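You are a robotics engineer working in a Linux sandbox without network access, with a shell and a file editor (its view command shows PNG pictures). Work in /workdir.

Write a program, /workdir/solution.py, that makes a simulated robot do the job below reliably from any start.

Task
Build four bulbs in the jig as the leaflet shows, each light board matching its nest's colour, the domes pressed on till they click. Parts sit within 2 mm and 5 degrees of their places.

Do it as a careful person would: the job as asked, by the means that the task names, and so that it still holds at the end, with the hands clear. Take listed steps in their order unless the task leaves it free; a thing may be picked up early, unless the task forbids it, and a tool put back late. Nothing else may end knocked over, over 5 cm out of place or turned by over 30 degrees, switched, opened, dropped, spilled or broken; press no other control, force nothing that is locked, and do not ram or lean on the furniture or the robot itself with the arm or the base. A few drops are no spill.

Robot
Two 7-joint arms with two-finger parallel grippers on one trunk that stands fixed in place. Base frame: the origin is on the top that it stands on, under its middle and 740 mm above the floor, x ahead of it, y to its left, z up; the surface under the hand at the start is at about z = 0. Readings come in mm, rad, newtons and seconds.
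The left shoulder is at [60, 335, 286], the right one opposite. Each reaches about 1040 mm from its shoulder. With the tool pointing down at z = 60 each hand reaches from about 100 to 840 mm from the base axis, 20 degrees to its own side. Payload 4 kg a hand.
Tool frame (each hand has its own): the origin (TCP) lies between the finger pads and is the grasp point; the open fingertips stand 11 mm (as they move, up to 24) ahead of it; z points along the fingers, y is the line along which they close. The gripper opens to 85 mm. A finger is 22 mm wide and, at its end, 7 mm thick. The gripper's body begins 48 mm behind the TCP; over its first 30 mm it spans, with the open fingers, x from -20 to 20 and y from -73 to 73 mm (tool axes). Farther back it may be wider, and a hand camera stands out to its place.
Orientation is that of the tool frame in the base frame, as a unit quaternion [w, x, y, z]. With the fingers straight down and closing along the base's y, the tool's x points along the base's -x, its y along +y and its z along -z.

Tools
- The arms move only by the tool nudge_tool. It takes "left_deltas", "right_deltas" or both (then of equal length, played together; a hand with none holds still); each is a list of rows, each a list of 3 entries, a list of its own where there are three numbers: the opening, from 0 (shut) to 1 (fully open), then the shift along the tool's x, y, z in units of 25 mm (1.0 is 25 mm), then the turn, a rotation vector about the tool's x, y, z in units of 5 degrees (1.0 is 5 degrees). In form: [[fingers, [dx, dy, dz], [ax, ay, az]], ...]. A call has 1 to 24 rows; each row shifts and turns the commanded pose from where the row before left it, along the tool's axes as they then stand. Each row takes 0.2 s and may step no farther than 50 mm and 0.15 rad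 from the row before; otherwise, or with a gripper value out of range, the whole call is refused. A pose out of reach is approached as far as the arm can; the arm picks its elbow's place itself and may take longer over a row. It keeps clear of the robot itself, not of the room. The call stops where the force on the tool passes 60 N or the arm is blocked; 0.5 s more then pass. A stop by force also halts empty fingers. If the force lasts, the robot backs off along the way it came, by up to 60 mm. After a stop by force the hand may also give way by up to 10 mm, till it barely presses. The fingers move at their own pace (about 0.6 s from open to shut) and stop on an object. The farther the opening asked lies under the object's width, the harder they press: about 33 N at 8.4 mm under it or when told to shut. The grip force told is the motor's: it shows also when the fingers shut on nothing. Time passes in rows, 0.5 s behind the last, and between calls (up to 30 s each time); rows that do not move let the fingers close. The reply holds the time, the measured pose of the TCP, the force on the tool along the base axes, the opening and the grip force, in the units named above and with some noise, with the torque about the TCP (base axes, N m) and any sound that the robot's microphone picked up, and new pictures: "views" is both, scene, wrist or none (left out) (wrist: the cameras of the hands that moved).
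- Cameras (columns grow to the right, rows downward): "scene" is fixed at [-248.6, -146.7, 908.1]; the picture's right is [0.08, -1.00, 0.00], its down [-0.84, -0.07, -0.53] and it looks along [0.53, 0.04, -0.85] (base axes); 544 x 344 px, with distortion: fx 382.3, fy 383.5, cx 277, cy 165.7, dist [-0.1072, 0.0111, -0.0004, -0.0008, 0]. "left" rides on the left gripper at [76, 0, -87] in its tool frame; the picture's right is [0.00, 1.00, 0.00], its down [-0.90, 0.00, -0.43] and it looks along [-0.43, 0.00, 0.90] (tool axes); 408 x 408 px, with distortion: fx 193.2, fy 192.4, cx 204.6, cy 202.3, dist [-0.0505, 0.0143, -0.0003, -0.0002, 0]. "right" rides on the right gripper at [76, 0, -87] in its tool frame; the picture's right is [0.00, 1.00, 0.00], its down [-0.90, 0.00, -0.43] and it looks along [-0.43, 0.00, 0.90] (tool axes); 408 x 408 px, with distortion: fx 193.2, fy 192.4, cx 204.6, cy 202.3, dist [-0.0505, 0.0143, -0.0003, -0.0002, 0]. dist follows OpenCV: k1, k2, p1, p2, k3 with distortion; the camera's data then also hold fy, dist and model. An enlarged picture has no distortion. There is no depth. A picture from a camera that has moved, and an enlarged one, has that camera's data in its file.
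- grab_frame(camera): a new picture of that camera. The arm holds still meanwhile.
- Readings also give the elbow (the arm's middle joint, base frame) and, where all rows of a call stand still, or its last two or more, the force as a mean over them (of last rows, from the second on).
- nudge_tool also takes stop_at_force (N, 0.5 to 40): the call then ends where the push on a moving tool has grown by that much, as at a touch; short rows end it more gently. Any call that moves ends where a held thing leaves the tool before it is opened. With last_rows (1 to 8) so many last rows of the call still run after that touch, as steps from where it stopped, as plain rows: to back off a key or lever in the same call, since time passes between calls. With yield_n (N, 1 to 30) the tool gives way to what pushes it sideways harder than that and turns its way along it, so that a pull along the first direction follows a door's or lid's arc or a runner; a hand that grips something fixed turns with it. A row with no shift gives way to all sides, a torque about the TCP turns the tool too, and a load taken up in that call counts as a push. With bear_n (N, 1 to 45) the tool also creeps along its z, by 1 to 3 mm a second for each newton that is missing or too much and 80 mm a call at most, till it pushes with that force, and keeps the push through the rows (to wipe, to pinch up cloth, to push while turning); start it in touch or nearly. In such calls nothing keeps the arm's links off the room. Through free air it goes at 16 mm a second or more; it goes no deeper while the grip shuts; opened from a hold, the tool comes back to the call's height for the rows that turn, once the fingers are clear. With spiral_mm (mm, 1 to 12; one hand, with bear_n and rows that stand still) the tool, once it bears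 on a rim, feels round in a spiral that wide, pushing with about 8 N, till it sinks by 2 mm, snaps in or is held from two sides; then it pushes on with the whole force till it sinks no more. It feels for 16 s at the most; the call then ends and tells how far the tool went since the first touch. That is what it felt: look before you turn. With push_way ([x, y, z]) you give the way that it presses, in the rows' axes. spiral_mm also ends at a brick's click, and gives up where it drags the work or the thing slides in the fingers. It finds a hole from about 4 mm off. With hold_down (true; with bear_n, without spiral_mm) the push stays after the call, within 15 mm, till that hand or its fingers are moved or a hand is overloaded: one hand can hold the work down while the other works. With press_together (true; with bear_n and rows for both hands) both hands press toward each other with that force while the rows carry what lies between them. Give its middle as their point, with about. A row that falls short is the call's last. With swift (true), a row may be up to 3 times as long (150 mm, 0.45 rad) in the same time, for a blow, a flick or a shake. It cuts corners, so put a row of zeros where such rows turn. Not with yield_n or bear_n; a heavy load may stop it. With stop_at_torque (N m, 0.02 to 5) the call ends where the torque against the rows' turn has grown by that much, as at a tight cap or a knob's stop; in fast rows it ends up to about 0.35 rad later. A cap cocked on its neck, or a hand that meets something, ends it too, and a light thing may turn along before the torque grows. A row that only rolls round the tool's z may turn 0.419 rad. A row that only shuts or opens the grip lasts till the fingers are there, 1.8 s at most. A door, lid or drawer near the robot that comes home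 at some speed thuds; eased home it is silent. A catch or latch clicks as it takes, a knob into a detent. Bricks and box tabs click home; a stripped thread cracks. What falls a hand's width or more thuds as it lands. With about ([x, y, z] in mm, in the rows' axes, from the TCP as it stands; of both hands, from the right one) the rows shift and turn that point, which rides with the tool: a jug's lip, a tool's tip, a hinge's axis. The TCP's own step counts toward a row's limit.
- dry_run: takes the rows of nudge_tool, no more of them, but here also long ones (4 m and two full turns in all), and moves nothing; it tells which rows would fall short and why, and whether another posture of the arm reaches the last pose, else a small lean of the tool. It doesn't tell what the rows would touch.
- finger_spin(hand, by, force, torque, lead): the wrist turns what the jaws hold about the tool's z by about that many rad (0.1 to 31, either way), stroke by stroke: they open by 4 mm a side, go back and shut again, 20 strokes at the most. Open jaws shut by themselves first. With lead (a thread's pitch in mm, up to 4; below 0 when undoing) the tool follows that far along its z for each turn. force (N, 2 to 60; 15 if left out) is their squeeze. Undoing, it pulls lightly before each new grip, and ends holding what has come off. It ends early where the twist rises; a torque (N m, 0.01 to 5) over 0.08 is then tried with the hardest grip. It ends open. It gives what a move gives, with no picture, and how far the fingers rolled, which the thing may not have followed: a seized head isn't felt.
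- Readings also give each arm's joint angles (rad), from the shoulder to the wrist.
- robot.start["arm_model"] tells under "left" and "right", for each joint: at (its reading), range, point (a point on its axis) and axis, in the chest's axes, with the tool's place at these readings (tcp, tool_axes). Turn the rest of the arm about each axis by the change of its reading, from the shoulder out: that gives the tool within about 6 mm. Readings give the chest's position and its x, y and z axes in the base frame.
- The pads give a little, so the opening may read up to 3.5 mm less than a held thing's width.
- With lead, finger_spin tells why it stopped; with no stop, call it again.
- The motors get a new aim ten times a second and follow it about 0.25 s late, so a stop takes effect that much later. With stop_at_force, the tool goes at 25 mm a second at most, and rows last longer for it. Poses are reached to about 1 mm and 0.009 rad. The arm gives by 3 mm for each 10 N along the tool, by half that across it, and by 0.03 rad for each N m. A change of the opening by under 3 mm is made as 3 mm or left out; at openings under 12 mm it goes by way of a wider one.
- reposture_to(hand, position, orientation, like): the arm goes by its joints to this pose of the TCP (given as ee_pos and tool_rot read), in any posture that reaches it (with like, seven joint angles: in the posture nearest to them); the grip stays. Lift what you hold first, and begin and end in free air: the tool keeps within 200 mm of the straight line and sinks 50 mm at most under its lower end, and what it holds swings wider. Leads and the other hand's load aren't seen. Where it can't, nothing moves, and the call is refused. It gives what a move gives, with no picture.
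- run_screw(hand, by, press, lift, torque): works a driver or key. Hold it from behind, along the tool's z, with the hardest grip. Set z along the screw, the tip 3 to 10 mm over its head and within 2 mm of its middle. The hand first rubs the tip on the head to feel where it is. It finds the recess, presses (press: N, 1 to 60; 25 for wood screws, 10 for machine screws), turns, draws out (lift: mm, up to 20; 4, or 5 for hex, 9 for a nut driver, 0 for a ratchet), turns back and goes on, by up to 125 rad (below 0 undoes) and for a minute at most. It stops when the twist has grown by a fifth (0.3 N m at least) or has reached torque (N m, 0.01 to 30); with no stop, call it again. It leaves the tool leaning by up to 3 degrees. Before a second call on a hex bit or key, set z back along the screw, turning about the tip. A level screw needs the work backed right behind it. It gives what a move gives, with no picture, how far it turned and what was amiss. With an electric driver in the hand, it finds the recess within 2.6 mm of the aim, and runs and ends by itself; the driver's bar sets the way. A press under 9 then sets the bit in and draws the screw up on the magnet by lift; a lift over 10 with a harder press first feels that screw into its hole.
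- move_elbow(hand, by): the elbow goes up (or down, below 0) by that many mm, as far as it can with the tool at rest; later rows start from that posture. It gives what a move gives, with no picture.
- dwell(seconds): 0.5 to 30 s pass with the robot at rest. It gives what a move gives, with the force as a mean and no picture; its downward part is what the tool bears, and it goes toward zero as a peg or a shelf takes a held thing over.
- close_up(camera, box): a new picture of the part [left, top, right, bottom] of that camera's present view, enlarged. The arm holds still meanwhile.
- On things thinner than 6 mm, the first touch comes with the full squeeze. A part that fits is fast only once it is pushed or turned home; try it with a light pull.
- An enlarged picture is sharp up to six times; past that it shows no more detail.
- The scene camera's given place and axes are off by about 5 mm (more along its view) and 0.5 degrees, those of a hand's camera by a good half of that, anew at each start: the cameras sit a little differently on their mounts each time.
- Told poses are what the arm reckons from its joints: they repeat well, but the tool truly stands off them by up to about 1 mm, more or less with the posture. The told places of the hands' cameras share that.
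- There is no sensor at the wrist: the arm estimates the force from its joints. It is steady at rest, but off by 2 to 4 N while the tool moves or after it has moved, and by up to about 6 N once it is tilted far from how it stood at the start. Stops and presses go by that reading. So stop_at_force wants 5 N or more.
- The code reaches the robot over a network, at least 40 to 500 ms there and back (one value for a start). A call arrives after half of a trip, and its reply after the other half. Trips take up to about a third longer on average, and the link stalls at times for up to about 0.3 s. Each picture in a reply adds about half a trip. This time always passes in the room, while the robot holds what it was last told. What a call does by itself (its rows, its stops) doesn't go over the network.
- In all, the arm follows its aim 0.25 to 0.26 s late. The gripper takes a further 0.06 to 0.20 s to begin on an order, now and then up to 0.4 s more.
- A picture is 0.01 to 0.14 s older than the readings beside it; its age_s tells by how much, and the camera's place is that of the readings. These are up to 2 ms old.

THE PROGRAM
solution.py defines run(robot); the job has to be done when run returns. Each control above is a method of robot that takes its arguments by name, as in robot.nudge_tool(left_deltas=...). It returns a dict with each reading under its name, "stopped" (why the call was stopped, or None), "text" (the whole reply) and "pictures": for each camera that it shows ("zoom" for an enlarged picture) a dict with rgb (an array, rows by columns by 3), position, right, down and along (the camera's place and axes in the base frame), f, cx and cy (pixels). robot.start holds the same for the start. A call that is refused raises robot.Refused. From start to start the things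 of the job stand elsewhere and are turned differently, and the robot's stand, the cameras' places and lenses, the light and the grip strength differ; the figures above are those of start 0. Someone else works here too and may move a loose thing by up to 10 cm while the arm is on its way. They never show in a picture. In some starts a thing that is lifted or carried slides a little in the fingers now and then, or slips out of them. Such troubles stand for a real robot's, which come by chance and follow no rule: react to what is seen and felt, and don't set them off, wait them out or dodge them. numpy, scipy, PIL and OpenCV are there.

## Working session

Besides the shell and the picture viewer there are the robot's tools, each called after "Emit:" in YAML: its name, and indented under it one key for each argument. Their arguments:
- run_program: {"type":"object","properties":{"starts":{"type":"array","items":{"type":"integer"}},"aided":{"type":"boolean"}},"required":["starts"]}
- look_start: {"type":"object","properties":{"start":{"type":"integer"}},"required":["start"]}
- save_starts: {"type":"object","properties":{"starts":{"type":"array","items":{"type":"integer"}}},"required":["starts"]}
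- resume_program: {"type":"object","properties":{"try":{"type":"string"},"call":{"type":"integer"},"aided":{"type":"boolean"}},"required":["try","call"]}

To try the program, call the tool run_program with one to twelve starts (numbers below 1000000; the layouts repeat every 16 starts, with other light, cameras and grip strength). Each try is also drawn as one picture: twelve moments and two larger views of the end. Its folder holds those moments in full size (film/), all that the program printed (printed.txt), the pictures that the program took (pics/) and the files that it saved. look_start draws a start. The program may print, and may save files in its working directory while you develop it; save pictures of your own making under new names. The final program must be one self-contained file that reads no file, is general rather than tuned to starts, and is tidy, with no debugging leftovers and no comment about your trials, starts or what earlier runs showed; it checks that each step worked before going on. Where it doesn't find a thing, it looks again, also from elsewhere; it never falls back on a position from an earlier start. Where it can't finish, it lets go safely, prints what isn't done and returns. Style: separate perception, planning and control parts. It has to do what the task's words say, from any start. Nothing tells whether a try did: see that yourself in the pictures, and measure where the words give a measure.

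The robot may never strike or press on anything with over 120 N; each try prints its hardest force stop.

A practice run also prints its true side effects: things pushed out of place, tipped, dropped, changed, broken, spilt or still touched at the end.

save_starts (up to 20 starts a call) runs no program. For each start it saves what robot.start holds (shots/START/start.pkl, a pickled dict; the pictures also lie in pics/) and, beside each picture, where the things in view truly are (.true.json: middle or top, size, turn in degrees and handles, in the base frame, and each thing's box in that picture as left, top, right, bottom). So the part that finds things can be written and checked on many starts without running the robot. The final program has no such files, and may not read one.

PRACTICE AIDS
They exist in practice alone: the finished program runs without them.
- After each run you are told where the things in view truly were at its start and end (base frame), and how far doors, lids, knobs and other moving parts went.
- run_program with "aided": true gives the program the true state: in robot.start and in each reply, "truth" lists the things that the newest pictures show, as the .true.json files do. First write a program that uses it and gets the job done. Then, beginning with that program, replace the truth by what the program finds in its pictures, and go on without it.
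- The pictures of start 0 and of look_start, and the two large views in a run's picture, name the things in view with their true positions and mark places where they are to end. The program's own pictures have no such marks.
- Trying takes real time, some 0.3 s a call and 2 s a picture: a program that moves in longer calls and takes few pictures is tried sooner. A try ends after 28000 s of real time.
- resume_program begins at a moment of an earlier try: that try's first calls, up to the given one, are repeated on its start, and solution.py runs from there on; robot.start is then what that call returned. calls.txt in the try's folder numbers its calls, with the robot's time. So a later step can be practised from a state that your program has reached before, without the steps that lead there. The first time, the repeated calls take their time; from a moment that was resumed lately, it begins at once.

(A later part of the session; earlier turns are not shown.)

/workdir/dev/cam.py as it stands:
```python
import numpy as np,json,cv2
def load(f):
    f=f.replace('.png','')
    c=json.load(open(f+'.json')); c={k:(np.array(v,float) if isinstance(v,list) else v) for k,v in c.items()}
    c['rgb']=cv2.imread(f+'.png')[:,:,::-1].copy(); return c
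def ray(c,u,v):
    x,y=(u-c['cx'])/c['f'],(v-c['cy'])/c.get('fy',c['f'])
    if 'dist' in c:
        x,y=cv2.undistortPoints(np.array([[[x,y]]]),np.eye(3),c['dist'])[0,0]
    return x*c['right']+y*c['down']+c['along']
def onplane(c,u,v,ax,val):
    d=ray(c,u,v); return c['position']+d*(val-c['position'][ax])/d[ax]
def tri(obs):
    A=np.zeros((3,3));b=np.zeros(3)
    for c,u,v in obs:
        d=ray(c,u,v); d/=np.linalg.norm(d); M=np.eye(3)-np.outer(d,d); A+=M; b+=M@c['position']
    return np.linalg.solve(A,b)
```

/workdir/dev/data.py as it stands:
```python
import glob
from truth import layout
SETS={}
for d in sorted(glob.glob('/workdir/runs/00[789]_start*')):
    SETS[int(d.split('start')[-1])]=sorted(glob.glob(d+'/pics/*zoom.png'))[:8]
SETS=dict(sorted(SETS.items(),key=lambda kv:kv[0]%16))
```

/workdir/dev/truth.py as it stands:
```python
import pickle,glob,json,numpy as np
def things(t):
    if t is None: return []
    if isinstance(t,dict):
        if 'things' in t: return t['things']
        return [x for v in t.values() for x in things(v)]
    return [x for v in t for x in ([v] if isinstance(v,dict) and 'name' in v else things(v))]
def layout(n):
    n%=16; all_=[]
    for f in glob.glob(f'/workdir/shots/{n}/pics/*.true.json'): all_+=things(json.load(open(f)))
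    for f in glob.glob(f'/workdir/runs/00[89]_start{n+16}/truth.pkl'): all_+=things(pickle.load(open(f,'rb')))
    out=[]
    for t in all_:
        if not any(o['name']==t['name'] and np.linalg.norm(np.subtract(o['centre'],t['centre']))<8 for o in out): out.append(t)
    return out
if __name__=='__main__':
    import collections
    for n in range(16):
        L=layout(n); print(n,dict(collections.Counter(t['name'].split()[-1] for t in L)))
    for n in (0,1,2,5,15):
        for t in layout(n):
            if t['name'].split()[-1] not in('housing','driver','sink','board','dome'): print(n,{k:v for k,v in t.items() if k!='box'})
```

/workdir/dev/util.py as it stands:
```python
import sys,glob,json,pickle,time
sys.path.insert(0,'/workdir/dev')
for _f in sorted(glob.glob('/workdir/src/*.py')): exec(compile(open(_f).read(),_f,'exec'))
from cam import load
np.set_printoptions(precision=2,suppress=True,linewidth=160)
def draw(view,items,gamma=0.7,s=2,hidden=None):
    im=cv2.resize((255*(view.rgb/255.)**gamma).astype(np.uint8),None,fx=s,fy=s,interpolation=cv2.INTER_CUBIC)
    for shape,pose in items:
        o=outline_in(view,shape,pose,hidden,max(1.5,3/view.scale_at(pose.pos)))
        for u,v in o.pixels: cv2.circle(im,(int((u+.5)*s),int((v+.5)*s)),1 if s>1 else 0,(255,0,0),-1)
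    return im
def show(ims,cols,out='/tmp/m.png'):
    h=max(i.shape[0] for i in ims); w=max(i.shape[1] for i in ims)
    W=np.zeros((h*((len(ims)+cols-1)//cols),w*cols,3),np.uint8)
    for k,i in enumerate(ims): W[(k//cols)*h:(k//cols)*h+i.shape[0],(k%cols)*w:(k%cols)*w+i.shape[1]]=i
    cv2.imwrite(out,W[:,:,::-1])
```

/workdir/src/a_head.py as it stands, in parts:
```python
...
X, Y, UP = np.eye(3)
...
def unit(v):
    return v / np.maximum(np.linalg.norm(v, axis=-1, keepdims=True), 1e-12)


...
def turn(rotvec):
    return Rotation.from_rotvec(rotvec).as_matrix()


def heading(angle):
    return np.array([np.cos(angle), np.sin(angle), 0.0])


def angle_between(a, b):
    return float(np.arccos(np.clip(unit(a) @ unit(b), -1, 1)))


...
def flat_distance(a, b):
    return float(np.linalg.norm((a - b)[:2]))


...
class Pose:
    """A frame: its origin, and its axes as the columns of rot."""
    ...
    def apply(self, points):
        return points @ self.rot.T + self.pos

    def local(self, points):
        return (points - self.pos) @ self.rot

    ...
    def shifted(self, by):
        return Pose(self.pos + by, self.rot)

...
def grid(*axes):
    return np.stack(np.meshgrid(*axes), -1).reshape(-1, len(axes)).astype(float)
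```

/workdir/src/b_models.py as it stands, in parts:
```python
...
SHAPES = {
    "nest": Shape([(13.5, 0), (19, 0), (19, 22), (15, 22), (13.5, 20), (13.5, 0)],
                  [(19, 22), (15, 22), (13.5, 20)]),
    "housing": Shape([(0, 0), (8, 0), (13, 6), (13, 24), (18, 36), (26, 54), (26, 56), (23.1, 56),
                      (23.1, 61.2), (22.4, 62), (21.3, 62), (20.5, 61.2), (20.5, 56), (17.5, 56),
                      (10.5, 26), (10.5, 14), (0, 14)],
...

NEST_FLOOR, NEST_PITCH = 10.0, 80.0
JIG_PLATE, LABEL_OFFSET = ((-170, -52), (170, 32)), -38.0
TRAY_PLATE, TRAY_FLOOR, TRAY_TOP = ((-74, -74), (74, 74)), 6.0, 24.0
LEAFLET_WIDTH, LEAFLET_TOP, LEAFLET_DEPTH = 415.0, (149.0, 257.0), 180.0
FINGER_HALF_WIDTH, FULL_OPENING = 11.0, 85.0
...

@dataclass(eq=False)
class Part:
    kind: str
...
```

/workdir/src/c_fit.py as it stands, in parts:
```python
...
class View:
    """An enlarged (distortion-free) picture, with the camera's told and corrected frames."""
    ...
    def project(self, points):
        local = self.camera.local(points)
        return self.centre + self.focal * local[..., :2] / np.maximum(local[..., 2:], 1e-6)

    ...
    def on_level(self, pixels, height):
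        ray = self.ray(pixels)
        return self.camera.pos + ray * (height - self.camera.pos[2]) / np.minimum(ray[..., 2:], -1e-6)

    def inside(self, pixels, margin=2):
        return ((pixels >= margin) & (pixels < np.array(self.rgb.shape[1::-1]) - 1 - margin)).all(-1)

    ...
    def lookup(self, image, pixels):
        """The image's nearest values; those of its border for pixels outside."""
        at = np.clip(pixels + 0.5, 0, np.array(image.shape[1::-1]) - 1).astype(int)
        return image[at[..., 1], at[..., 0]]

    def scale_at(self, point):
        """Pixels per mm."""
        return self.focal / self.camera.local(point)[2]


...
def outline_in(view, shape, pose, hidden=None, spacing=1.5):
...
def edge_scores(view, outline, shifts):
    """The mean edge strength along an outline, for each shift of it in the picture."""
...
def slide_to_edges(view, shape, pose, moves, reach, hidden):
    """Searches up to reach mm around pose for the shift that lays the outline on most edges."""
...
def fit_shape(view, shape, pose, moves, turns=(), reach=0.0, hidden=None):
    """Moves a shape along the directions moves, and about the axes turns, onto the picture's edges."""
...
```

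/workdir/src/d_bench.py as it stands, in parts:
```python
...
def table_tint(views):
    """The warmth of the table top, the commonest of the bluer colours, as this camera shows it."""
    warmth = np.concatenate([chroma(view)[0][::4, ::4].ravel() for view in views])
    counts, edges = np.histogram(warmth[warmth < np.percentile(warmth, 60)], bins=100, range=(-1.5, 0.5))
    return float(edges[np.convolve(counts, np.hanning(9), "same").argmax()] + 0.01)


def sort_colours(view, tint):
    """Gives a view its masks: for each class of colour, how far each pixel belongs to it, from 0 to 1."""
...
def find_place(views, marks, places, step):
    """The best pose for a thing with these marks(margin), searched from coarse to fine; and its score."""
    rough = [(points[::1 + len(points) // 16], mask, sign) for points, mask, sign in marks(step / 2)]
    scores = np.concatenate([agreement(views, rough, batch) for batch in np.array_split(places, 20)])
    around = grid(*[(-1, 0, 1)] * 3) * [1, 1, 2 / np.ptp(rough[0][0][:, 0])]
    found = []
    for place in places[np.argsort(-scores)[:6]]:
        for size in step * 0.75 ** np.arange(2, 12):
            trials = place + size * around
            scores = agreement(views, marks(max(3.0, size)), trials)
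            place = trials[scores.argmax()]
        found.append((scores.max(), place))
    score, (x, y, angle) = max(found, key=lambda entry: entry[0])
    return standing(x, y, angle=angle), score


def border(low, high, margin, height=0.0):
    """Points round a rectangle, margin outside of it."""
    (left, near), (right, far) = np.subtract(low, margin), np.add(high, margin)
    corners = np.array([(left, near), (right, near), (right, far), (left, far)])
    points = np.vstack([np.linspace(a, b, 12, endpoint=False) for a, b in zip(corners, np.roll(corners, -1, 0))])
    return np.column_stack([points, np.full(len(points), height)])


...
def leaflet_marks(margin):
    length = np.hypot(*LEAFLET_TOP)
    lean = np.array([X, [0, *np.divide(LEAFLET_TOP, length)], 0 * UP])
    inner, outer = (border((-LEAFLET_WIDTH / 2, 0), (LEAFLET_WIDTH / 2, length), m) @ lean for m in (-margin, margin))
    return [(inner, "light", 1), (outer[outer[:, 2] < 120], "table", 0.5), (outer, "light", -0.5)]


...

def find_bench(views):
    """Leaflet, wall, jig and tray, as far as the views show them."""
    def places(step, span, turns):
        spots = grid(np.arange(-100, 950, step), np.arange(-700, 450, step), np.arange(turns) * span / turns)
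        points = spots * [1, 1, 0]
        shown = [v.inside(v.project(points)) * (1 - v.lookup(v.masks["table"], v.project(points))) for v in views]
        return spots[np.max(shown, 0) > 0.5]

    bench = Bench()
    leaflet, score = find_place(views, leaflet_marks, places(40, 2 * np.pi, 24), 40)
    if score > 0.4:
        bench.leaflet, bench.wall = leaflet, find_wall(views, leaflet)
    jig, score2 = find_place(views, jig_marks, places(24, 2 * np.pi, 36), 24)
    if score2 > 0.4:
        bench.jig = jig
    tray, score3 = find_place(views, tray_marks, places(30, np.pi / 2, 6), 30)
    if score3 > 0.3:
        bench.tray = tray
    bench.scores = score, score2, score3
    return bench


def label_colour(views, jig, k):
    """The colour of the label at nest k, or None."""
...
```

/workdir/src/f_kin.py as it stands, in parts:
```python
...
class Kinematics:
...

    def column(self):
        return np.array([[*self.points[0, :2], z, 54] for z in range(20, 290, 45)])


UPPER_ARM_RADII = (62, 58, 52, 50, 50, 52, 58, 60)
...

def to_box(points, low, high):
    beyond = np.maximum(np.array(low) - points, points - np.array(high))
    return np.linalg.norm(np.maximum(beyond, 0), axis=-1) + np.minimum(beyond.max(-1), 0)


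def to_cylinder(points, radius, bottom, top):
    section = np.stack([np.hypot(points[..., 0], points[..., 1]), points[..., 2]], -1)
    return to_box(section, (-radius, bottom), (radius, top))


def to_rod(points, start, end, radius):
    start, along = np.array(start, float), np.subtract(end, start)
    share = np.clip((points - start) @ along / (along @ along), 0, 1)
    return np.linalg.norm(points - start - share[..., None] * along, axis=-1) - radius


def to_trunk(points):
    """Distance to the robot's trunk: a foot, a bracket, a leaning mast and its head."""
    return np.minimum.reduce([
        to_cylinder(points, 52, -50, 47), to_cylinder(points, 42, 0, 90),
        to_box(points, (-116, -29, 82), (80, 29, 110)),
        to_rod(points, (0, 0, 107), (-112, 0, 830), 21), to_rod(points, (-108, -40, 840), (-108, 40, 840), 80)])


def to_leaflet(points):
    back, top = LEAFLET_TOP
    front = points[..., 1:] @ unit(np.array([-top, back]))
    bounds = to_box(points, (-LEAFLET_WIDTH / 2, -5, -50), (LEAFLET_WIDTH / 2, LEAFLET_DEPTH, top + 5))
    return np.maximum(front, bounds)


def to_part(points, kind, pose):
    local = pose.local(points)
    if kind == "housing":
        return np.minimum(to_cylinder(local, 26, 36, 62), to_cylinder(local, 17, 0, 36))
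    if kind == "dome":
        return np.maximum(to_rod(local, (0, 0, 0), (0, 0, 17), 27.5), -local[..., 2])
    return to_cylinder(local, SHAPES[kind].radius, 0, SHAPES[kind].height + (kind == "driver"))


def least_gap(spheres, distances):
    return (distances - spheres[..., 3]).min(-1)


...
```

View /tmp/m.png

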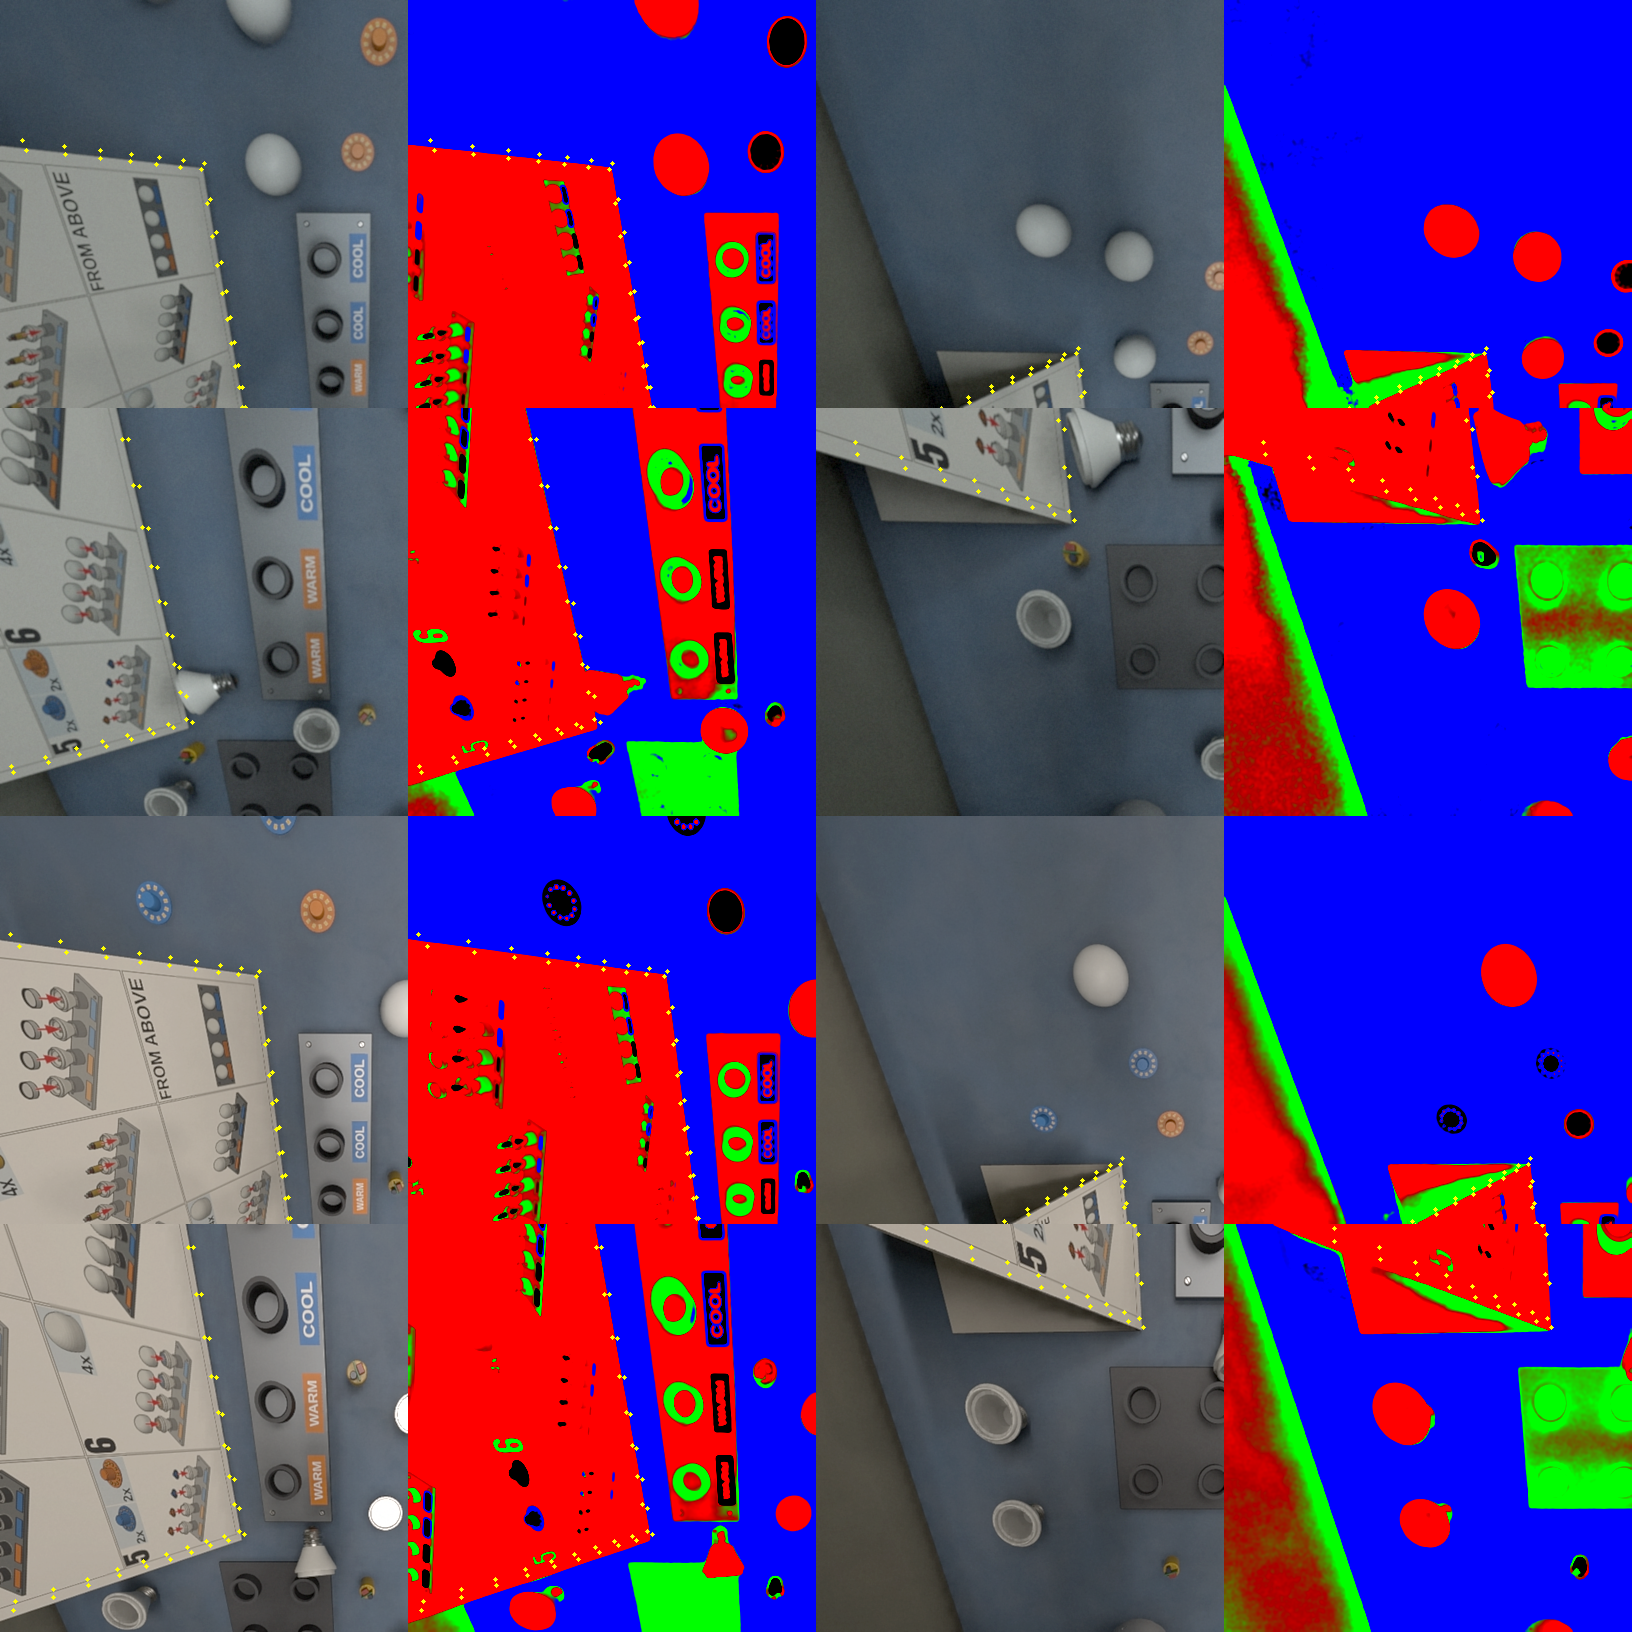

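```bash
cd /workdir && python3 - <<'EOF'
p='/workdir/src/b_models.py'; s=open(p).read()
s=s.replace("415.0, (149.0, 257.0), 180.0","420.0, (149.0, 257.0), 175.0")
open(p,'w').write(s)
p='/workdir/src/d_bench.py'; s=open(p).read()
s=s.replace('''    inner, outer = (border((-LEAFLET_WIDTH / 2, 0), (LEAFLET_WIDTH / 2, length), m) @ lean for m in (-margin, margin))
    return [(inner, "light", 1), (outer[outer[:, 2] < 120], "table", 0.5), (outer, "light", -0.5)]
''','''    inner, outer = (border((-LEAFLET_WIDTH / 2, 0), (LEAFLET_WIDTH / 2, length), m) @ lean for m in (-margin, margin))
    return [(inner[inner[:, 2] < 150], "light", 1), (outer[outer[:, 2] < 150], "table", 1)]
''')
s=s.replace("marks(max(3.0, size))","marks(max(4.0, size))")
open(p,'w').write(s)
EOF
cat > dev/t_bench.py <<'EOF'
exec(open('/workdir/dev/util.py').read())
from data import *
def xya(p): return np.array([*p.pos[:2],np.degrees(np.arctan2(p.rot[1,0],p.rot[0,0]))]).round(0) if p else None
B={}
for k in SETS:
    views=[View(load(f)) for f in SETS[k]]
    t=time.time(); tint=table_tint(views)
    for v in views: sort_colours(v,tint)
    b=find_bench(views); B[k]=b
    print(k,round(tint,2),'leaf',xya(b.leaflet),'wall',b.wall and (round(-b.wall.local(np.zeros(3))[1]),int(xya(b.wall)[2])),'jig',xya(b.jig),'tray',xya(b.tray),np.round(b.scores,2),''.join(str(label_colour(views,b.jig,i))[0] for i in range(4)) if b.jig else '',round(time.time()-t,1))
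pickle.dump({k:{n:(getattr(b,n).pos,getattr(b,n).rot) for n in('leaflet','wall','jig','tray')} for k,b in B.items()},open('/tmp/bench.pkl','wb'))
EOF
python3 dev/t_bench.py
```

```text
16 -0.41 leaf [507. -54. -46.] wall (535, -45) jig [ 413. -145.  -45.] tray [220.  87.  45.] [0.72 0.91 0.83] oobb 1.0
17 -0.43 leaf [ 571. -138.  -44.] wall (539, -45) jig [ 410. -140.  -45.] tray [218.  90.  45.] [0.76 0.92 0.98] oobb 1.0
18 -0.29 leaf [513. -70. -45.] wall (532, -45) jig [ 410. -144.  -45.] tray [215.  88.  45.] [0.77 0.82 0.86] oobb 1.0
3 -0.35 leaf [488. -32. -43.] wall (537, -45) jig [ 407. -140.  -45.] tray [213.  92.  45.] [0.81 0.82 0.87] oobb 1.0
20 -0.25 leaf [ 464. -104.  -45.] wall (530, -45) jig [ 407. -142.  -45.] tray [216.  88.  45.] [0.78 0.93 0.8 ] oobb 1.0
21 -0.37 leaf [478. -27. -47.] wall (531, -45) jig [ 409. -144.  -45.] tray [203.  90.  46.] [0.8  0.92 0.67] oobb 1.0
6 -0.27 leaf [498. -60. -46.] wall (535, -45) jig [ 412. -145.  -45.] tray [221.  86.  45.] [0.78 0.81 0.95] oobb 1.0
23 -0.39 leaf [509. -65. -41.] wall (533, -45) jig [ 408. -145.  -45.] tray [216.  85.  46.] [0.78 0.87 0.87] oobb 1.0
24 -0.33 leaf [489. -27. -46.] wall (541, -44) jig [ 413. -141.  -45.] tray [220.  90.  46.] [0.78 0.92 0.77] oobb 1.0
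25 -0.43 leaf [506. -52. -45.] wall (530, -45) jig [ 406. -142.  -45.] tray [213.  89.  44.] [0.76 0.93 0.99] oobb 1.0
26 -0.35 leaf [491. -31. -45.] wall (539, -45) jig [ 413. -140.  -45.] tray [164.  49.  49.] [0.82 0.94 0.88] oobb 1.0
27 -0.41 leaf [424. -58. -45.] wall (493, -45) jig [ 343. -141.  -44.] tray [111. 111.  34.] [0.71 0.9  0.84] oobb 1.0
28 -0.33 leaf [509. -55. -44.] wall (541, -45) jig [ 413. -146.  -45.] tray [223.  85.  45.] [0.65 0.88 0.92] oobb 1.0
29 -0.25 leaf [498. -64. -48.] wall (540, -45) jig [ 412. -140.  -45.] tray [220.  66.  48.] [0.76 0.87 0.6 ] oobb 1.0
30 -0.35 leaf [468. -93. -43.] wall (483, -45) jig [ 375. -180.  -45.] tray [181.  52.  44.] [0.72 0.81 0.82] oobb 1.0
31 -0.33 leaf [457.  -5. -43.] wall (536, -44) jig [ 410. -143.  -45.] tray [217.  90.  45.] [0.76 0.88 0.97] oobb 1.0
```

```bash
cd /workdir && python3 - <<'EOF'
p='/workdir/src/f_kin.py'; s=open(p).read()
i=s.index('def to_box'); j=s.index('def least_gap')
dist=s[i:j]; s=s[:i]+s[j:]
s=s.replace('''
    def column(self):
        return np.array([[*self.points[0, :2], z, 54] for z in range(20, 290, 45)])
''','')
open(p,'w').write(s)
p='/workdir/src/b_models.py'; s=open(p).read()
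s=s[:s.index('@dataclass(eq=False)\nclass Part')]
s+='''def rim_points(kind, count):
    """Points on the rims that span a part, in its own frame."""
    outline = SHAPES[kind].outline
    rims = outline[cv2.convexHull(outline.astype(np.float32), returnPoints=False)[:, 0]]
    return np.array([r * heading(a) + z * UP for r, z in rims for a in np.arange(count) * 2 * np.pi / count])


def resting_poses(kind):
    """The ways in which a part can lie on a level top, with its middle over the origin."""
    poses = []
    for tilt in np.radians(RESTING_TILTS[kind]):
        for yaw in np.arange(16) * np.pi / 8 if np.sin(tilt) > 0.1 else [0.0]:
            rot = turn(yaw * UP) @ turn(tilt * Y)
            pos = -rot[:, 2] * SHAPES[kind].height / 2
            pos[2] = -(rim_points(kind, 16) @ rot[2]).min()
            poses.append(Pose(pos, rot))
    return poses


'''+dist[:dist.index('def to_part')]+'''def to_tray(points):
    (left, near), (right, far) = TRAY_PLATE
    return np.minimum(to_box(points, (left, near, -50), (right, far, TRAY_FLOOR)),
                      to_cylinder(np.abs(points) - [40, 40, 0], 19.5, -50, TRAY_TOP))


def to_jig(points):
    (left, near), (right, far) = JIG_PLATE
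    folded = points.copy()
    folded[..., 0] = np.abs(np.abs(points[..., 0]) - NEST_PITCH) - NEST_PITCH / 2
    return np.minimum(to_box(points, (left, near, -50), (right, far, NEST_FLOOR)),
                      to_cylinder(folded, 19, 0, NEST_FLOOR + SHAPES["nest"].height))


@dataclass(eq=False)
class Part:
    kind: str
    pose: Pose
    colour: str = None
    score: float = 0.0

    @property
    def middle(self):
        return self.pose.apply(SHAPES[self.kind].height / 2 * UP)

    @property
    def tilt(self):
        return angle_between(self.pose.axis, UP)

    def distance(self, points):
        local, shape = self.pose.local(points), SHAPES[self.kind]
        if self.kind == "housing":
            return np.minimum.reduce([to_cylinder(local, 26, 44, 62), to_cylinder(local, 21.5, 30, 44),
                                      to_cylinder(local, 15.5, 0, 30)])
        if self.kind == "dome":
            return np.maximum(to_rod(local, (0, 0, 0), (0, 0, 17), 27.5), -local[..., 2])
        if self.kind == "board":
            return np.minimum(to_cylinder(local, 17, 0, 2), to_cylinder(local, 7, 0, shape.height))
        return to_cylinder(local, shape.radius, 0, shape.height + (self.kind == "driver"))


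@dataclass(eq=False)
class Nest:
    pose: Pose
    colour: str
    holds: dict = field(default_factory=dict)


@dataclass
class Bench:
    """What is known of the bench. The y axes of wall and leaflet point into them."""
    columns: list
    leaflet: Pose = None
    wall: Pose = None
    jig: Pose = None
    tray: Pose = None
    nests: list = field(default_factory=list)
    parts: list = field(default_factory=list)

    @property
    def built(self):
        return [part for nest in self.nests for part in nest.holds.values()]

    def to_tall(self, points):
        """Distance to the trunk, the arms' columns, the leaflet and the wall."""
        distances = [to_trunk(points)] + [to_cylinder(points - [x, y, 0], 52, -50, 290) for x, y in self.columns]
        if self.leaflet:
            distances += [to_leaflet(self.leaflet.local(points)), -self.wall.local(points)[..., 1]]
        return np.minimum.reduce(distances)

    def to_jig(self, points):
        return to_jig(self.jig.local(points)) if self.jig else np.full(points.shape[:-1], np.inf)

    def to_tray(self, points):
        return to_tray(self.tray.local(points)) if self.tray else np.full(points.shape[:-1], np.inf)


'''
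s=s.replace('''NEST_FLOOR, NEST_PITCH = 10.0, 80.0
''','''RESTING_TILTS = {"housing": (0, 73, 180), "driver": (0, 90), "sink": (0,), "board": (0,), "dome": (0, 180)}

NEST_FLOOR, NEST_PITCH = 10.0, 80.0
''')
open(p,'w').write(s)
p='/workdir/src/d_bench.py'; s=open(p).read()
s=s.replace('def find_bench(views):','def find_bench(views, bench):').replace("    bench = Bench()\n","")
open(p,'w').write(s)
EOF
sed -i 's/b=find_bench(views)/b=find_bench(views,Bench([]))/' dev/t_bench.py
cat > src/d_parts.py <<'EOF'
# ======================================================================================
# Perception: loose parts
# ======================================================================================

RESTING = {kind: resting_poses(kind) for kind in RESTING_TILTS}
RIMS = {kind: rim_points(kind, 16) for kind in RESTING_TILTS}
PAINTS = {"housing": "light", "dome": "plain", "sink": "grey", "driver": "warm"}
LIKELY = 0.22


def silhouette(view, part):
    return cv2.convexHull(view.project(part.pose.apply(RIMS[part.kind])).astype(np.float32))[:, 0]


def likeness(view, part):
    """How much the view shows this part where it is said to be: by edges, colour and surroundings."""
    shape, scale = SHAPES[part.kind], view.scale_at(part.middle)
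    outline = outline_in(view, shape, part.pose, view.cover, spacing=max(2.0, 2 / scale))
    hull = silhouette(view, part)
    lengths = np.concatenate([[0], np.cumsum(np.linalg.norm(hull - np.roll(hull, -1, 0), axis=1))])
    ring = np.stack([np.interp(np.linspace(0, lengths[-1], 32, endpoint=False), lengths[:-1], column,
                               period=lengths[-1]) for column in hull.T], 1)
    shown, centre = view.inside(ring), ring.mean(0)
    if shown.mean() < 0.6 or len(outline.points) < 8:
        return 0.0
    spokes = ring[shown] - centre
    inner = np.vstack([centre + share * spokes for share in (0.4, 0.65, 0.85)])
    outer = centre + spokes + unit(spokes) * (2 + 2.5 * scale)
    mask = view.masks[PAINTS.get(part.kind) or part.colour]
    paint = view.lookup(mask, inner).mean()
    if part.kind in ("driver", "board"):
        paint = min(1.0, 2.5 * paint) * (1 - view.lookup(view.masks["table"], inner).mean())
    apart = 1 - view.lookup(mask if part.kind != "dome" else view.masks["light"], outer).mean()
    edges = edge_scores(view, outline, np.zeros((1, 2)))[0]
    return float(edges * paint * (0.25 + 0.75 * apart) * shown.mean())


def backdrop(view, bench):
    """Masks of where the view shows tall things, the jig with what is built in it, and the tray."""
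    size = view.rgb.shape[1::-1]
    across, down = ((np.arange(n // 4) + 0.5) * 4 - 0.5 for n in size)
    pixels = grid(across, down)
    levels = [z for z in (5, 20, 40, 60, 85, 110, 140, 170, 205, 240, 290, 350) if z < view.camera.pos[2] - 20]
    points = np.stack([view.on_level(pixels, z) for z in levels])
    tall = (bench.to_tall(points) < 3).any(0) | (np.linalg.norm(points[0] - view.camera.pos, axis=1) > 750)
    if view.cover:
        tall |= view.cover(points[0])
    jig = (bench.to_jig(points[:2]) < 3).any(0)
    for part in bench.built:
        jig |= (part.distance(points[:6]) < 4).any(0)
    tray = (bench.to_tray(points[:2]) < 3).any(0)
    return [cv2.resize(mask.reshape(len(down), -1).astype(np.float32), size) for mask in (tall, jig, tray)]


def blob_middles(view, mask, least):
    """Pixels in the middle of the mask's patches that are at least so many mm in radius."""
    depth = cv2.distanceTransform(np.pad(mask > 0.5, 1).astype(np.uint8), cv2.DIST_L2, 5)[1:-1, 1:-1]
    peaks = np.argwhere((depth >= cv2.dilate(depth, np.ones((9, 9)))) & (depth > 1.5))
    middles = []
    for pixel in peaks[np.argsort(-depth[tuple(peaks.T)])][:, ::-1]:
        scale = view.scale_at(view.on_level(pixel, 20))
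        if depth[tuple(pixel[::-1])] > least * scale and all(np.linalg.norm(pixel - m) > 16 * scale for m in middles):
            middles.append(pixel)
    return middles[:25]


def guesses(view, bench):
    """Pixels that may show a part, each with the kinds and colours that it may be."""
    tall, jig, tray = backdrop(view, bench)
    free, masks = (1 - tall) * (1 - jig), view.masks
    grey = np.maximum(masks["light"], masks["grey"] * (1 - tray))
    blue = cv2.morphologyEx(masks["blue"], cv2.MORPH_CLOSE, np.ones((7, 7)))
    for mask, least, sorts in ((grey, 7, [("housing", None), ("dome", None), ("sink", None)]),
                               (masks["warm"], 2, [("driver", None), ("board", "orange")]),
                               (blue, 2, [("board", "blue")])):
        for pixel in blob_middles(view, mask * free, least):
            yield pixel, sorts


def best_part_at(view, pixel, kind, colour):
    """The resting pose of this kind of part that fits best round a pixel."""
    shape, trials = SHAPES[kind], []
    for rest in RESTING[kind]:
        middle = Part(kind, rest).middle
        pose = rest.shifted(view.on_level(pixel, middle[2]) - middle)
        part = Part(kind, slide_to_edges(view, shape, pose, np.array([X, Y]), 16.0, view.cover)[0], colour)
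        part.score = likeness(view, part)
        trials.append(part)
    trials = [part for part in sorted(trials, key=lambda part: -part.score)[:3] if part.score > LIKELY / 2]
    for part in trials:
        lying = np.sin(part.tilt) > 0.1
        part.pose = fit_shape(view, shape, part.pose, (X, Y), [UP] * lying, hidden=view.cover).pose
        part.score = likeness(view, part) * (1.0 if part.tilt < 0.1 else 0.9)
    return max(trials, key=lambda part: part.score, default=None)


def overlap(view, part, other):
    """The share of the smaller of two parts' silhouettes that the larger one covers."""
    a, b = silhouette(view, part), silhouette(view, other)
    return cv2.intersectConvexConvex(a, b)[0] / min(cv2.contourArea(a), cv2.contourArea(b))


def parts_in(view, bench):
    """The loose parts that one view shows."""
    found = [best_part_at(view, pixel, *sort) for pixel, sorts in guesses(view, bench) for sort in sorts]
    parts = []
    for part in sorted(filter(None, found), key=lambda part: -part.score):
        if part.score > LIKELY and all(overlap(view, part, other) < 0.5 for other in parts + bench.built):
            parts.append(part)
    return parts


EOF
cat > dev/t_parts.py <<'EOF'
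exec(open('/workdir/dev/util.py').read())
from data import *
B=pickle.load(open('/tmp/bench.pkl','rb'))
def job(k):
    views=[View(load(f)) for f in SETS[k]]
    tint=table_tint(views)
    b=Bench([(60,335),(60,-335)],**{n:Pose(*v) for n,v in B[k].items()})
    out=[]; t=time.time()
    for j,v in enumerate(views):
        sort_colours(v,tint)
        out+=[(j,p.kind,p.colour,p.pose.pos,p.pose.rot,p.score) for p in parts_in(v,b)]
    return k,out,time.time()-t
if __name__=='__main__':
    import multiprocessing as mp
    cv2.setNumThreads(1)
    with mp.Pool(2) as P: R=P.map(job,[int(a) for a in sys.argv[1:]] or list(SETS))
    pickle.dump(R,open('/tmp/parts.pkl','wb'))
    for k,out,t in R:
        T=layout(k); hits={i:[] for i in range(len(T))}; fp=[]; domes=[]
        for j,kind,col,pos,rot,s in out:
            p=Part(kind,Pose(pos,rot),col,s)
            m=[i for i,x in enumerate(T) if kind in x['name'] and (col or '') in x['name'] and flat_distance(p.middle,np.array(x['centre']))<14 and abs(np.degrees(p.tilt)-x['tilt'])<15]
            if kind=='dome' and p.tilt<0.1 and not any('dome' not in x['name'] and flat_distance(p.middle,np.array(x['centre']))<30 for x in T):
                for d in domes:
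                    if flat_distance(d[0],pos)<14: d[1]=max(d[1],s); break
                else: domes.append([pos,s])
            elif m: hits[m[0]].append(s)
            else: fp.append(f"{j}:{kind}{int(np.degrees(p.tilt))}{p.middle[:2].round().astype(int)}{s:.2f}")
        low=[(T[i]['name'].split()[-1],T[i]['centre'][:2],round(max(h+[0]),2)) for i,h in hits.items() if max(h+[0])<0.4 and 'dome' not in T[i]['name']]
        print(k,f'{t:.0f}s low',low,'domes',[round(d[1],2) for d in domes],'FP',fp)
EOF
OMP_NUM_THREADS=1 python3 dev/t_parts.py
```

```text
multiprocessing.pool.RemoteTraceback: 
"""
Traceback (most recent call last):
  File "/workdir/dev/t_parts.py", line 11, in job
    out+=[(j,p.kind,p.colour,p.pose.pos,p.pose.rot,p.score) for p in parts_in(v,b)]
                                                                     ~~~~~~~~^^^^^
  File "/workdir/src/d_parts.py", line 105, in parts_in
    found = [best_part_at(view, pixel, *sort) for pixel, sorts in guesses(view, bench) for sort in sorts]
             ~~~~~~~~~~~~^^^^^^^^^^^^^^^^^^^^
  File "/workdir/src/d_parts.py", line 92, in best_part_at
    part.pose = fit_shape(view, shape, part.pose, (X, Y), [UP] * lying, hidden=view.cover).pose
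                                                          ~~~~~^~~~~~~
TypeError: can't multiply sequence by non-int of type 'numpy.bool'
"""

The above exception was the direct cause of the following exception:

Traceback (most recent call last):
  File "/workdir/dev/t_parts.py", line 16, in <module>
    with mp.Pool(2) as P: R=P.map(job,[int(a) for a in sys.argv[1:]] or list(SETS))
                            ~~~~~^^^^^^^^^^^^^^^^^^^^^^^^^^^^^^^^^^^^^^^^^^^^^^^^^^
TypeError: can't multiply sequence by non-int of type 'numpy.bool'
```

```bash
cd /workdir && python3 - <<'EOF'
p='/workdir/src/d_parts.py'; s=open(p).read()
s=s.replace('''        lying = np.sin(part.tilt) > 0.1
        part.pose = fit_shape(view, shape, part.pose, (X, Y), [UP] * lying, hidden=view.cover).pose
''','''        part.pose = fit_shape(view, shape, part.pose, (X, Y), [UP] if part.lying else [], hidden=view.cover).pose
''')
open(p,'w').write(s)
p='/workdir/src/b_models.py'; s=open(p).read()
s=s.replace('''    def distance(self, points):
        local, shape''','''    @property
    def lying(self):
        return np.sin(self.tilt) > 0.1

    def distance(self, points):
        local, shape''')
open(p,'w').write(s)
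EOF
OMP_NUM_THREADS=1 python3 dev/t_parts.py
```

```text
16 11s low [('board', [304.0, -454.0], 0.31), ('board', [442.0, -400.0], 0.27)] domes [0.73, 0.7, 0.66] FP ['1:housing0[ 401 -463]0.63', '1:driver89[  67 -435]0.34', '1:driver89[  47 -416]0.29', '1:driver89[  11 -441]0.29', '2:housing0[ 606 -275]0.65', '2:driver0[ 601 -406]0.37', '3:housing0[ 417 -473]0.60', '5:driver89[-188 -342]0.25', '5:driver89[-115 -357]0.24', '5:driver89[ -68 -317]0.23', '5:sink0[-156 -370]0.23', '7:driver89[-268 -122]0.27']
17 13s low [('driver', [272.0, -179.0], 0), ('board', [247.0, -344.0], 0.37), ('board', [545.0, -174.0], 0.26)] domes [0.69] FP ['0:sink0[ 527 -369]0.26', '1:housing0[ 525 -371]0.71', '1:housing0[ 444 -456]0.68', '1:driver89[  74 -442]0.43', '1:driver89[   7 -441]0.31', '1:driver89[  32 -418]0.28', '2:housing0[ 624 -333]0.70', '3:housing0[ 539 -382]0.76', '3:housing0[ 598 -491]0.73', '3:housing0[ 460 -468]0.68', '3:housing180[ 616 -324]0.54', '5:driver89[ -61 -326]0.32', '5:driver89[ -71 -317]0.26', '5:driver89[-186 -339]0.26', '7:sink0[146 192]0.40', '7:driver89[-268 -118]0.28']
18 15s low [('board', [651.0, -540.0], 0.29)] domes [0.7] FP ['0:housing0[ 567 -280]0.66', '0:housing0[ 713 -261]0.65', '1:housing0[ 365 -242]0.81', '1:driver89[  73 -445]0.43', '1:driver89[  44 -417]0.32', '1:housing0[ 532 -470]0.30', '1:driver89[  29 -422]0.28', '2:housing0[ 727 -269]0.75', '2:housing0[ 581 -288]0.66', '3:housing0[ 547 -488]0.79', '3:housing0[ 581 -288]0.54', '5:housing0[ 349 -231]0.71', '5:driver89[ -80 -328]0.24', '5:sink0[-157 -368]0.22', '5:driver89[-189 -344]0.22', '7:driver89[-274 -121]0.38']
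3 13s low [('board', [553.0, -351.0], 0.34), ('board', [706.0, -452.0], 0.29)] domes [0.46, 0.42, 0.7] FP ['0:driver89[ 325 -135]0.30', '1:housing0[ 442 -506]0.62', '1:driver89[ 328 -132]0.31', '1:driver89[  60 -439]0.31', '1:driver89[  39 -418]0.30', '1:driver89[  25 -424]0.30', '1:driver89[   4 -440]0.28', '2:housing0[ 631 -387]0.68', '2:housing0[ 694 -318]0.67', '3:housing0[ 631 -387]0.73', '3:housing0[ 454 -516]0.62', '5:driver0[-109 -348]0.29', '5:driver89[ -78 -321]0.26', '5:driver89[-192 -344]0.23', '7:driver89[-260 -121]0.29']
20 11s low [('board', [685.0, -370.0], 0.26)] domes [] FP ['1:housing0[ 481 -339]0.76', '1:housing0[ 399 -461]0.71', '1:driver89[  69 -445]0.41', '1:driver89[  40 -416]0.33', '1:driver89[   4 -441]0.33', '2:housing0[ 764 -408]0.68', '3:housing0[ 496 -349]0.72', '3:housing0[ 543 -617]0.63', '3:housing0[ 413 -471]0.63', '5:driver89[ -64 -312]0.26', '5:driver89[-211 -343]0.26', '5:sink0[-163 -370]0.23', '7:driver0[-268 -115]0.34']
21 11s low [] domes [] FP ['0:housing0[ 464 -126]0.67', '0:housing0[ 748 -153]0.59', '1:driver89[  73 -445]0.44', '1:driver89[   7 -444]0.34', '1:driver89[  32 -420]0.28', '2:housing0[ 768 -344]0.68', '2:housing0[ 763 -164]0.64', '3:housing0[ 657 -482]0.74', '4:housing0[ 445 -114]0.59', '5:driver89[ -73 -320]0.27', '5:driver89[-190 -345]0.25', '7:driver89[-272 -120]0.31']
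6 13s low [('board', [619.0, -476.0], 0.29)] domes [0.67] FP ['0:housing180[ 542 -297]0.59', '0:housing0[ 562 -390]0.43', '1:housing0[ 562 -391]0.65', '1:driver89[  74 -444]0.40', '1:housing180[ 540 -295]0.39', '1:driver89[  44 -415]0.30', '1:driver89[  10 -442]0.30', '2:housing0[ 687 -377]0.63', '2:housing0[ 554 -306]0.52', '3:housing0[ 575 -403]0.74', '3:housing0[ 554 -306]0.55', '3:sink0[ 681 -381]0.34', '4:sink0[ 229 -148]0.26', '5:driver0[ -50 -326]0.40', '5:housing180[ 397 -233]0.39', '5:driver89[-187 -343]0.28', '5:driver89[ -71 -318]0.25', '5:sink0[-158 -369]0.23', '6:sink0[ 70 167]0.29', '7:driver89[-269 -119]0.34']
23 13s low [('board', [719.0, -422.0], 0.32)] domes [0.67, 0.7] FP ['0:driver89[ 731 -220]0.31', '1:housing0[ 367 -280]0.75', '1:housing0[ 378 -440]0.67', '1:driver89[  63 -441]0.34', '1:driver89[  28 -426]0.30', '1:driver89[   8 -446]0.30', '3:housing0[ 478 -389]0.69', '3:housing0[ 538 -562]0.65', '3:housing0[ 391 -451]0.58', '5:driver89[ -75 -325]0.25', '5:driver89[-189 -347]0.24']
24 11s low [('board', [665.0, -520.0], 0.32)] domes [0.45] FP ['1:housing0[ 428 -304]0.76', '1:housing0[ 359 -427]0.70', '1:housing0[ 428 -501]0.65', '1:housing0[ 596 -391]0.43', '1:driver89[  63 -439]0.38', '1:driver89[  42 -418]0.32', '1:driver89[  28 -424]0.30', '2:housing0[ 611 -406]0.46', '3:housing0[ 611 -407]0.74', '3:housing0[ 439 -511]0.64', '3:housing0[ 370 -437]0.38', '4:housing73[351 241]0.29', '5:driver89[ -74 -321]0.26', '5:driver89[-188 -344]0.25', '5:sink0[-158 -372]0.24', '7:driver89[-273 -124]0.28']
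25 10s low [('board', [580.0, -421.0], 0.38), ('housing', [393.0, -45.0], 0.39), ('board', [759.0, -324.0], 0.25)] domes [0.63, 0.7, 0.74, 0.43] FP ['0:sink0[404 -44]0.29', '1:housing0[ 380 -292]0.64', '1:driver89[  69 -442]0.33', '2:housing0[ 699 -258]0.59', '3:housing0[ 495 -362]0.58', '5:driver89[ -76 -317]0.23', '6:sink0[ 67 167]0.25', '7:driver89[-257 -116]0.27']
26 11s low [('board', [781.0, -455.0], 0.4)] domes [0.71, 0.74] FP ['1:driver89[  63 -429]0.33', '1:driver89[  13 -442]0.29', '1:driver89[  36 -420]0.27', '3:housing0[ 545 -407]0.68', '3:housing180[ 598 -465]0.68', '3:housing0[ 508 -546]0.60', '5:driver89[ -58 -327]0.26', '5:driver89[ -68 -318]0.25', '5:driver89[-184 -342]0.24', '7:driver89[-248 -118]0.26']
27 11s low [('housing', [-20.0, 145.0], 0), ('board', [435.0, -394.0], 0.27)] domes [0.8, 0.72, 0.77, 0.54] FP ['2:driver0[ 670 -469]0.23', '3:housing0[ 498 -339]0.56', '3:housing0[ 564 -301]0.56', '5:driver89[-121 -322]0.29', '5:driver89[-121 -341]0.26', '5:driver89[-143 -298]0.24', '7:housing180[-46 152]0.30']
28 11s low [] domes [0.69] FP ['1:driver89[  10 -445]0.32', '1:sink0[ 534 -492]0.29', '1:driver89[  29 -427]0.28', '1:driver89[  60 -442]0.24', '2:housing0[ 591 -320]0.73', '2:housing0[ 648 -415]0.69', '2:housing0[ 802 -377]0.68', '3:housing0[ 591 -320]0.78', '3:housing0[ 549 -491]0.77', '3:housing0[ 648 -415]0.76', '5:driver89[ -73 -324]0.29', '5:driver89[-186 -345]0.27', '7:driver89[-270 -126]0.30']
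29 12s low [('board', [369.0, -219.0], 0.27), ('board', [687.0, -373.0], 0)] domes [0.48, 0.73] FP ['1:driver89[  70 -444]0.29', '1:driver89[   6 -441]0.25', '1:driver89[  41 -415]0.23', '1:driver89[  27 -421]0.23', '3:housing0[ 588 -446]0.64', '3:housing0[ 510 -519]0.58', '5:driver89[ -63 -328]0.25', '5:driver89[ -75 -318]0.23', '6:dome180[276 106]0.48', '7:driver89[-277 -118]0.27']
30 11s low [('housing', [397.0, -86.0], 0.4), ('board', [487.0, -451.0], 0.25), ('board', [548.0, -264.0], 0.27)] domes [] FP ['0:sink0[401 -68]0.37', '1:housing0[ 438 -516]0.64', '1:driver89[  -5 -457]0.37', '1:sink0[ 370 -620]0.25', '2:housing0[ 685 -467]0.48', '3:housing0[ 685 -466]0.73', '3:housing0[ 608 -572]0.71', '3:housing0[ 453 -525]0.63', '3:housing73[ 360 -630]0.47', '5:driver89[-104 -338]0.37', '5:driver0[ 346 -330]0.33', '5:driver89[-152 -289]0.31', '5:driver89[-201 -357]0.28']
31 10s low [('board', [299.0, -247.0], 0), ('board', [851.0, -239.0], 0.31)] domes [0.77, 0.66, 0.52, 0.73] FP ['1:driver89[  11 -443]0.24', '1:driver89[  44 -418]0.23', '1:driver89[  31 -424]0.23', '3:housing0[ 588 -284]0.38', '3:housing0[ 440 -373]0.37', '5:driver89[ -74 -322]0.23', '5:driver89[ -59 -330]0.23', '7:driver89[-274 -120]0.27']
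```

```bash
cd /workdir && cat > dev/crops.py <<'EOF'
exec(open('/workdir/dev/util.py').read())
from data import *
def crops(items,masks,cols=6,half=40,size=130):
    ims=[]
    for k,xy in items:
        views=[View(load(f)) for f in SETS[k]]; tint=table_tint(views)
        P=np.array([*xy,10.])
        vs=sorted([v for v in views if v.inside(v.project(P),5)],key=lambda v:-v.scale_at(P))[:2]
        for v in vs:
            sort_colours(v,tint)
            g=(v.project(P)+grid(*[np.linspace(-half,half,size)*v.scale_at(P)]*2)).reshape(size,size,2).astype(np.float32)
            a=cv2.remap((255*(v.rgb/255.)**0.7).astype(np.uint8),g,None,cv2.INTER_CUBIC)
            b=cv2.remap((255*np.dstack([v.masks[m] for m in masks])).astype(np.uint8),g,None,cv2.INTER_LINEAR)
            im=np.hstack([a,b]); cv2.putText(im,f'{k} {xy}',(2,10),0,0.35,(255,255,0)); ims.append(im)
    show(ims,cols)
EOF
cat > /tmp/t.py <<'EOF'
exec(open('/workdir/dev/crops.py').read())
crops([(16,(442,-400)),(17,(545,-174)),(20,(685,-370)),(25,(759,-324)),(29,(369,-219)),(29,(687,-373)),(31,(299,-247)),(30,(548,-264)),(17,(272,-179)),(27,(-20,145)),(30,(397,-86)),(25,(393,-45)),(16,(60,-435)),(29,(269,104)),(6,(-50,-326))],('warm','table','blue'))
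EOF
python3 /tmp/t.py
```

```text
(no output)
```

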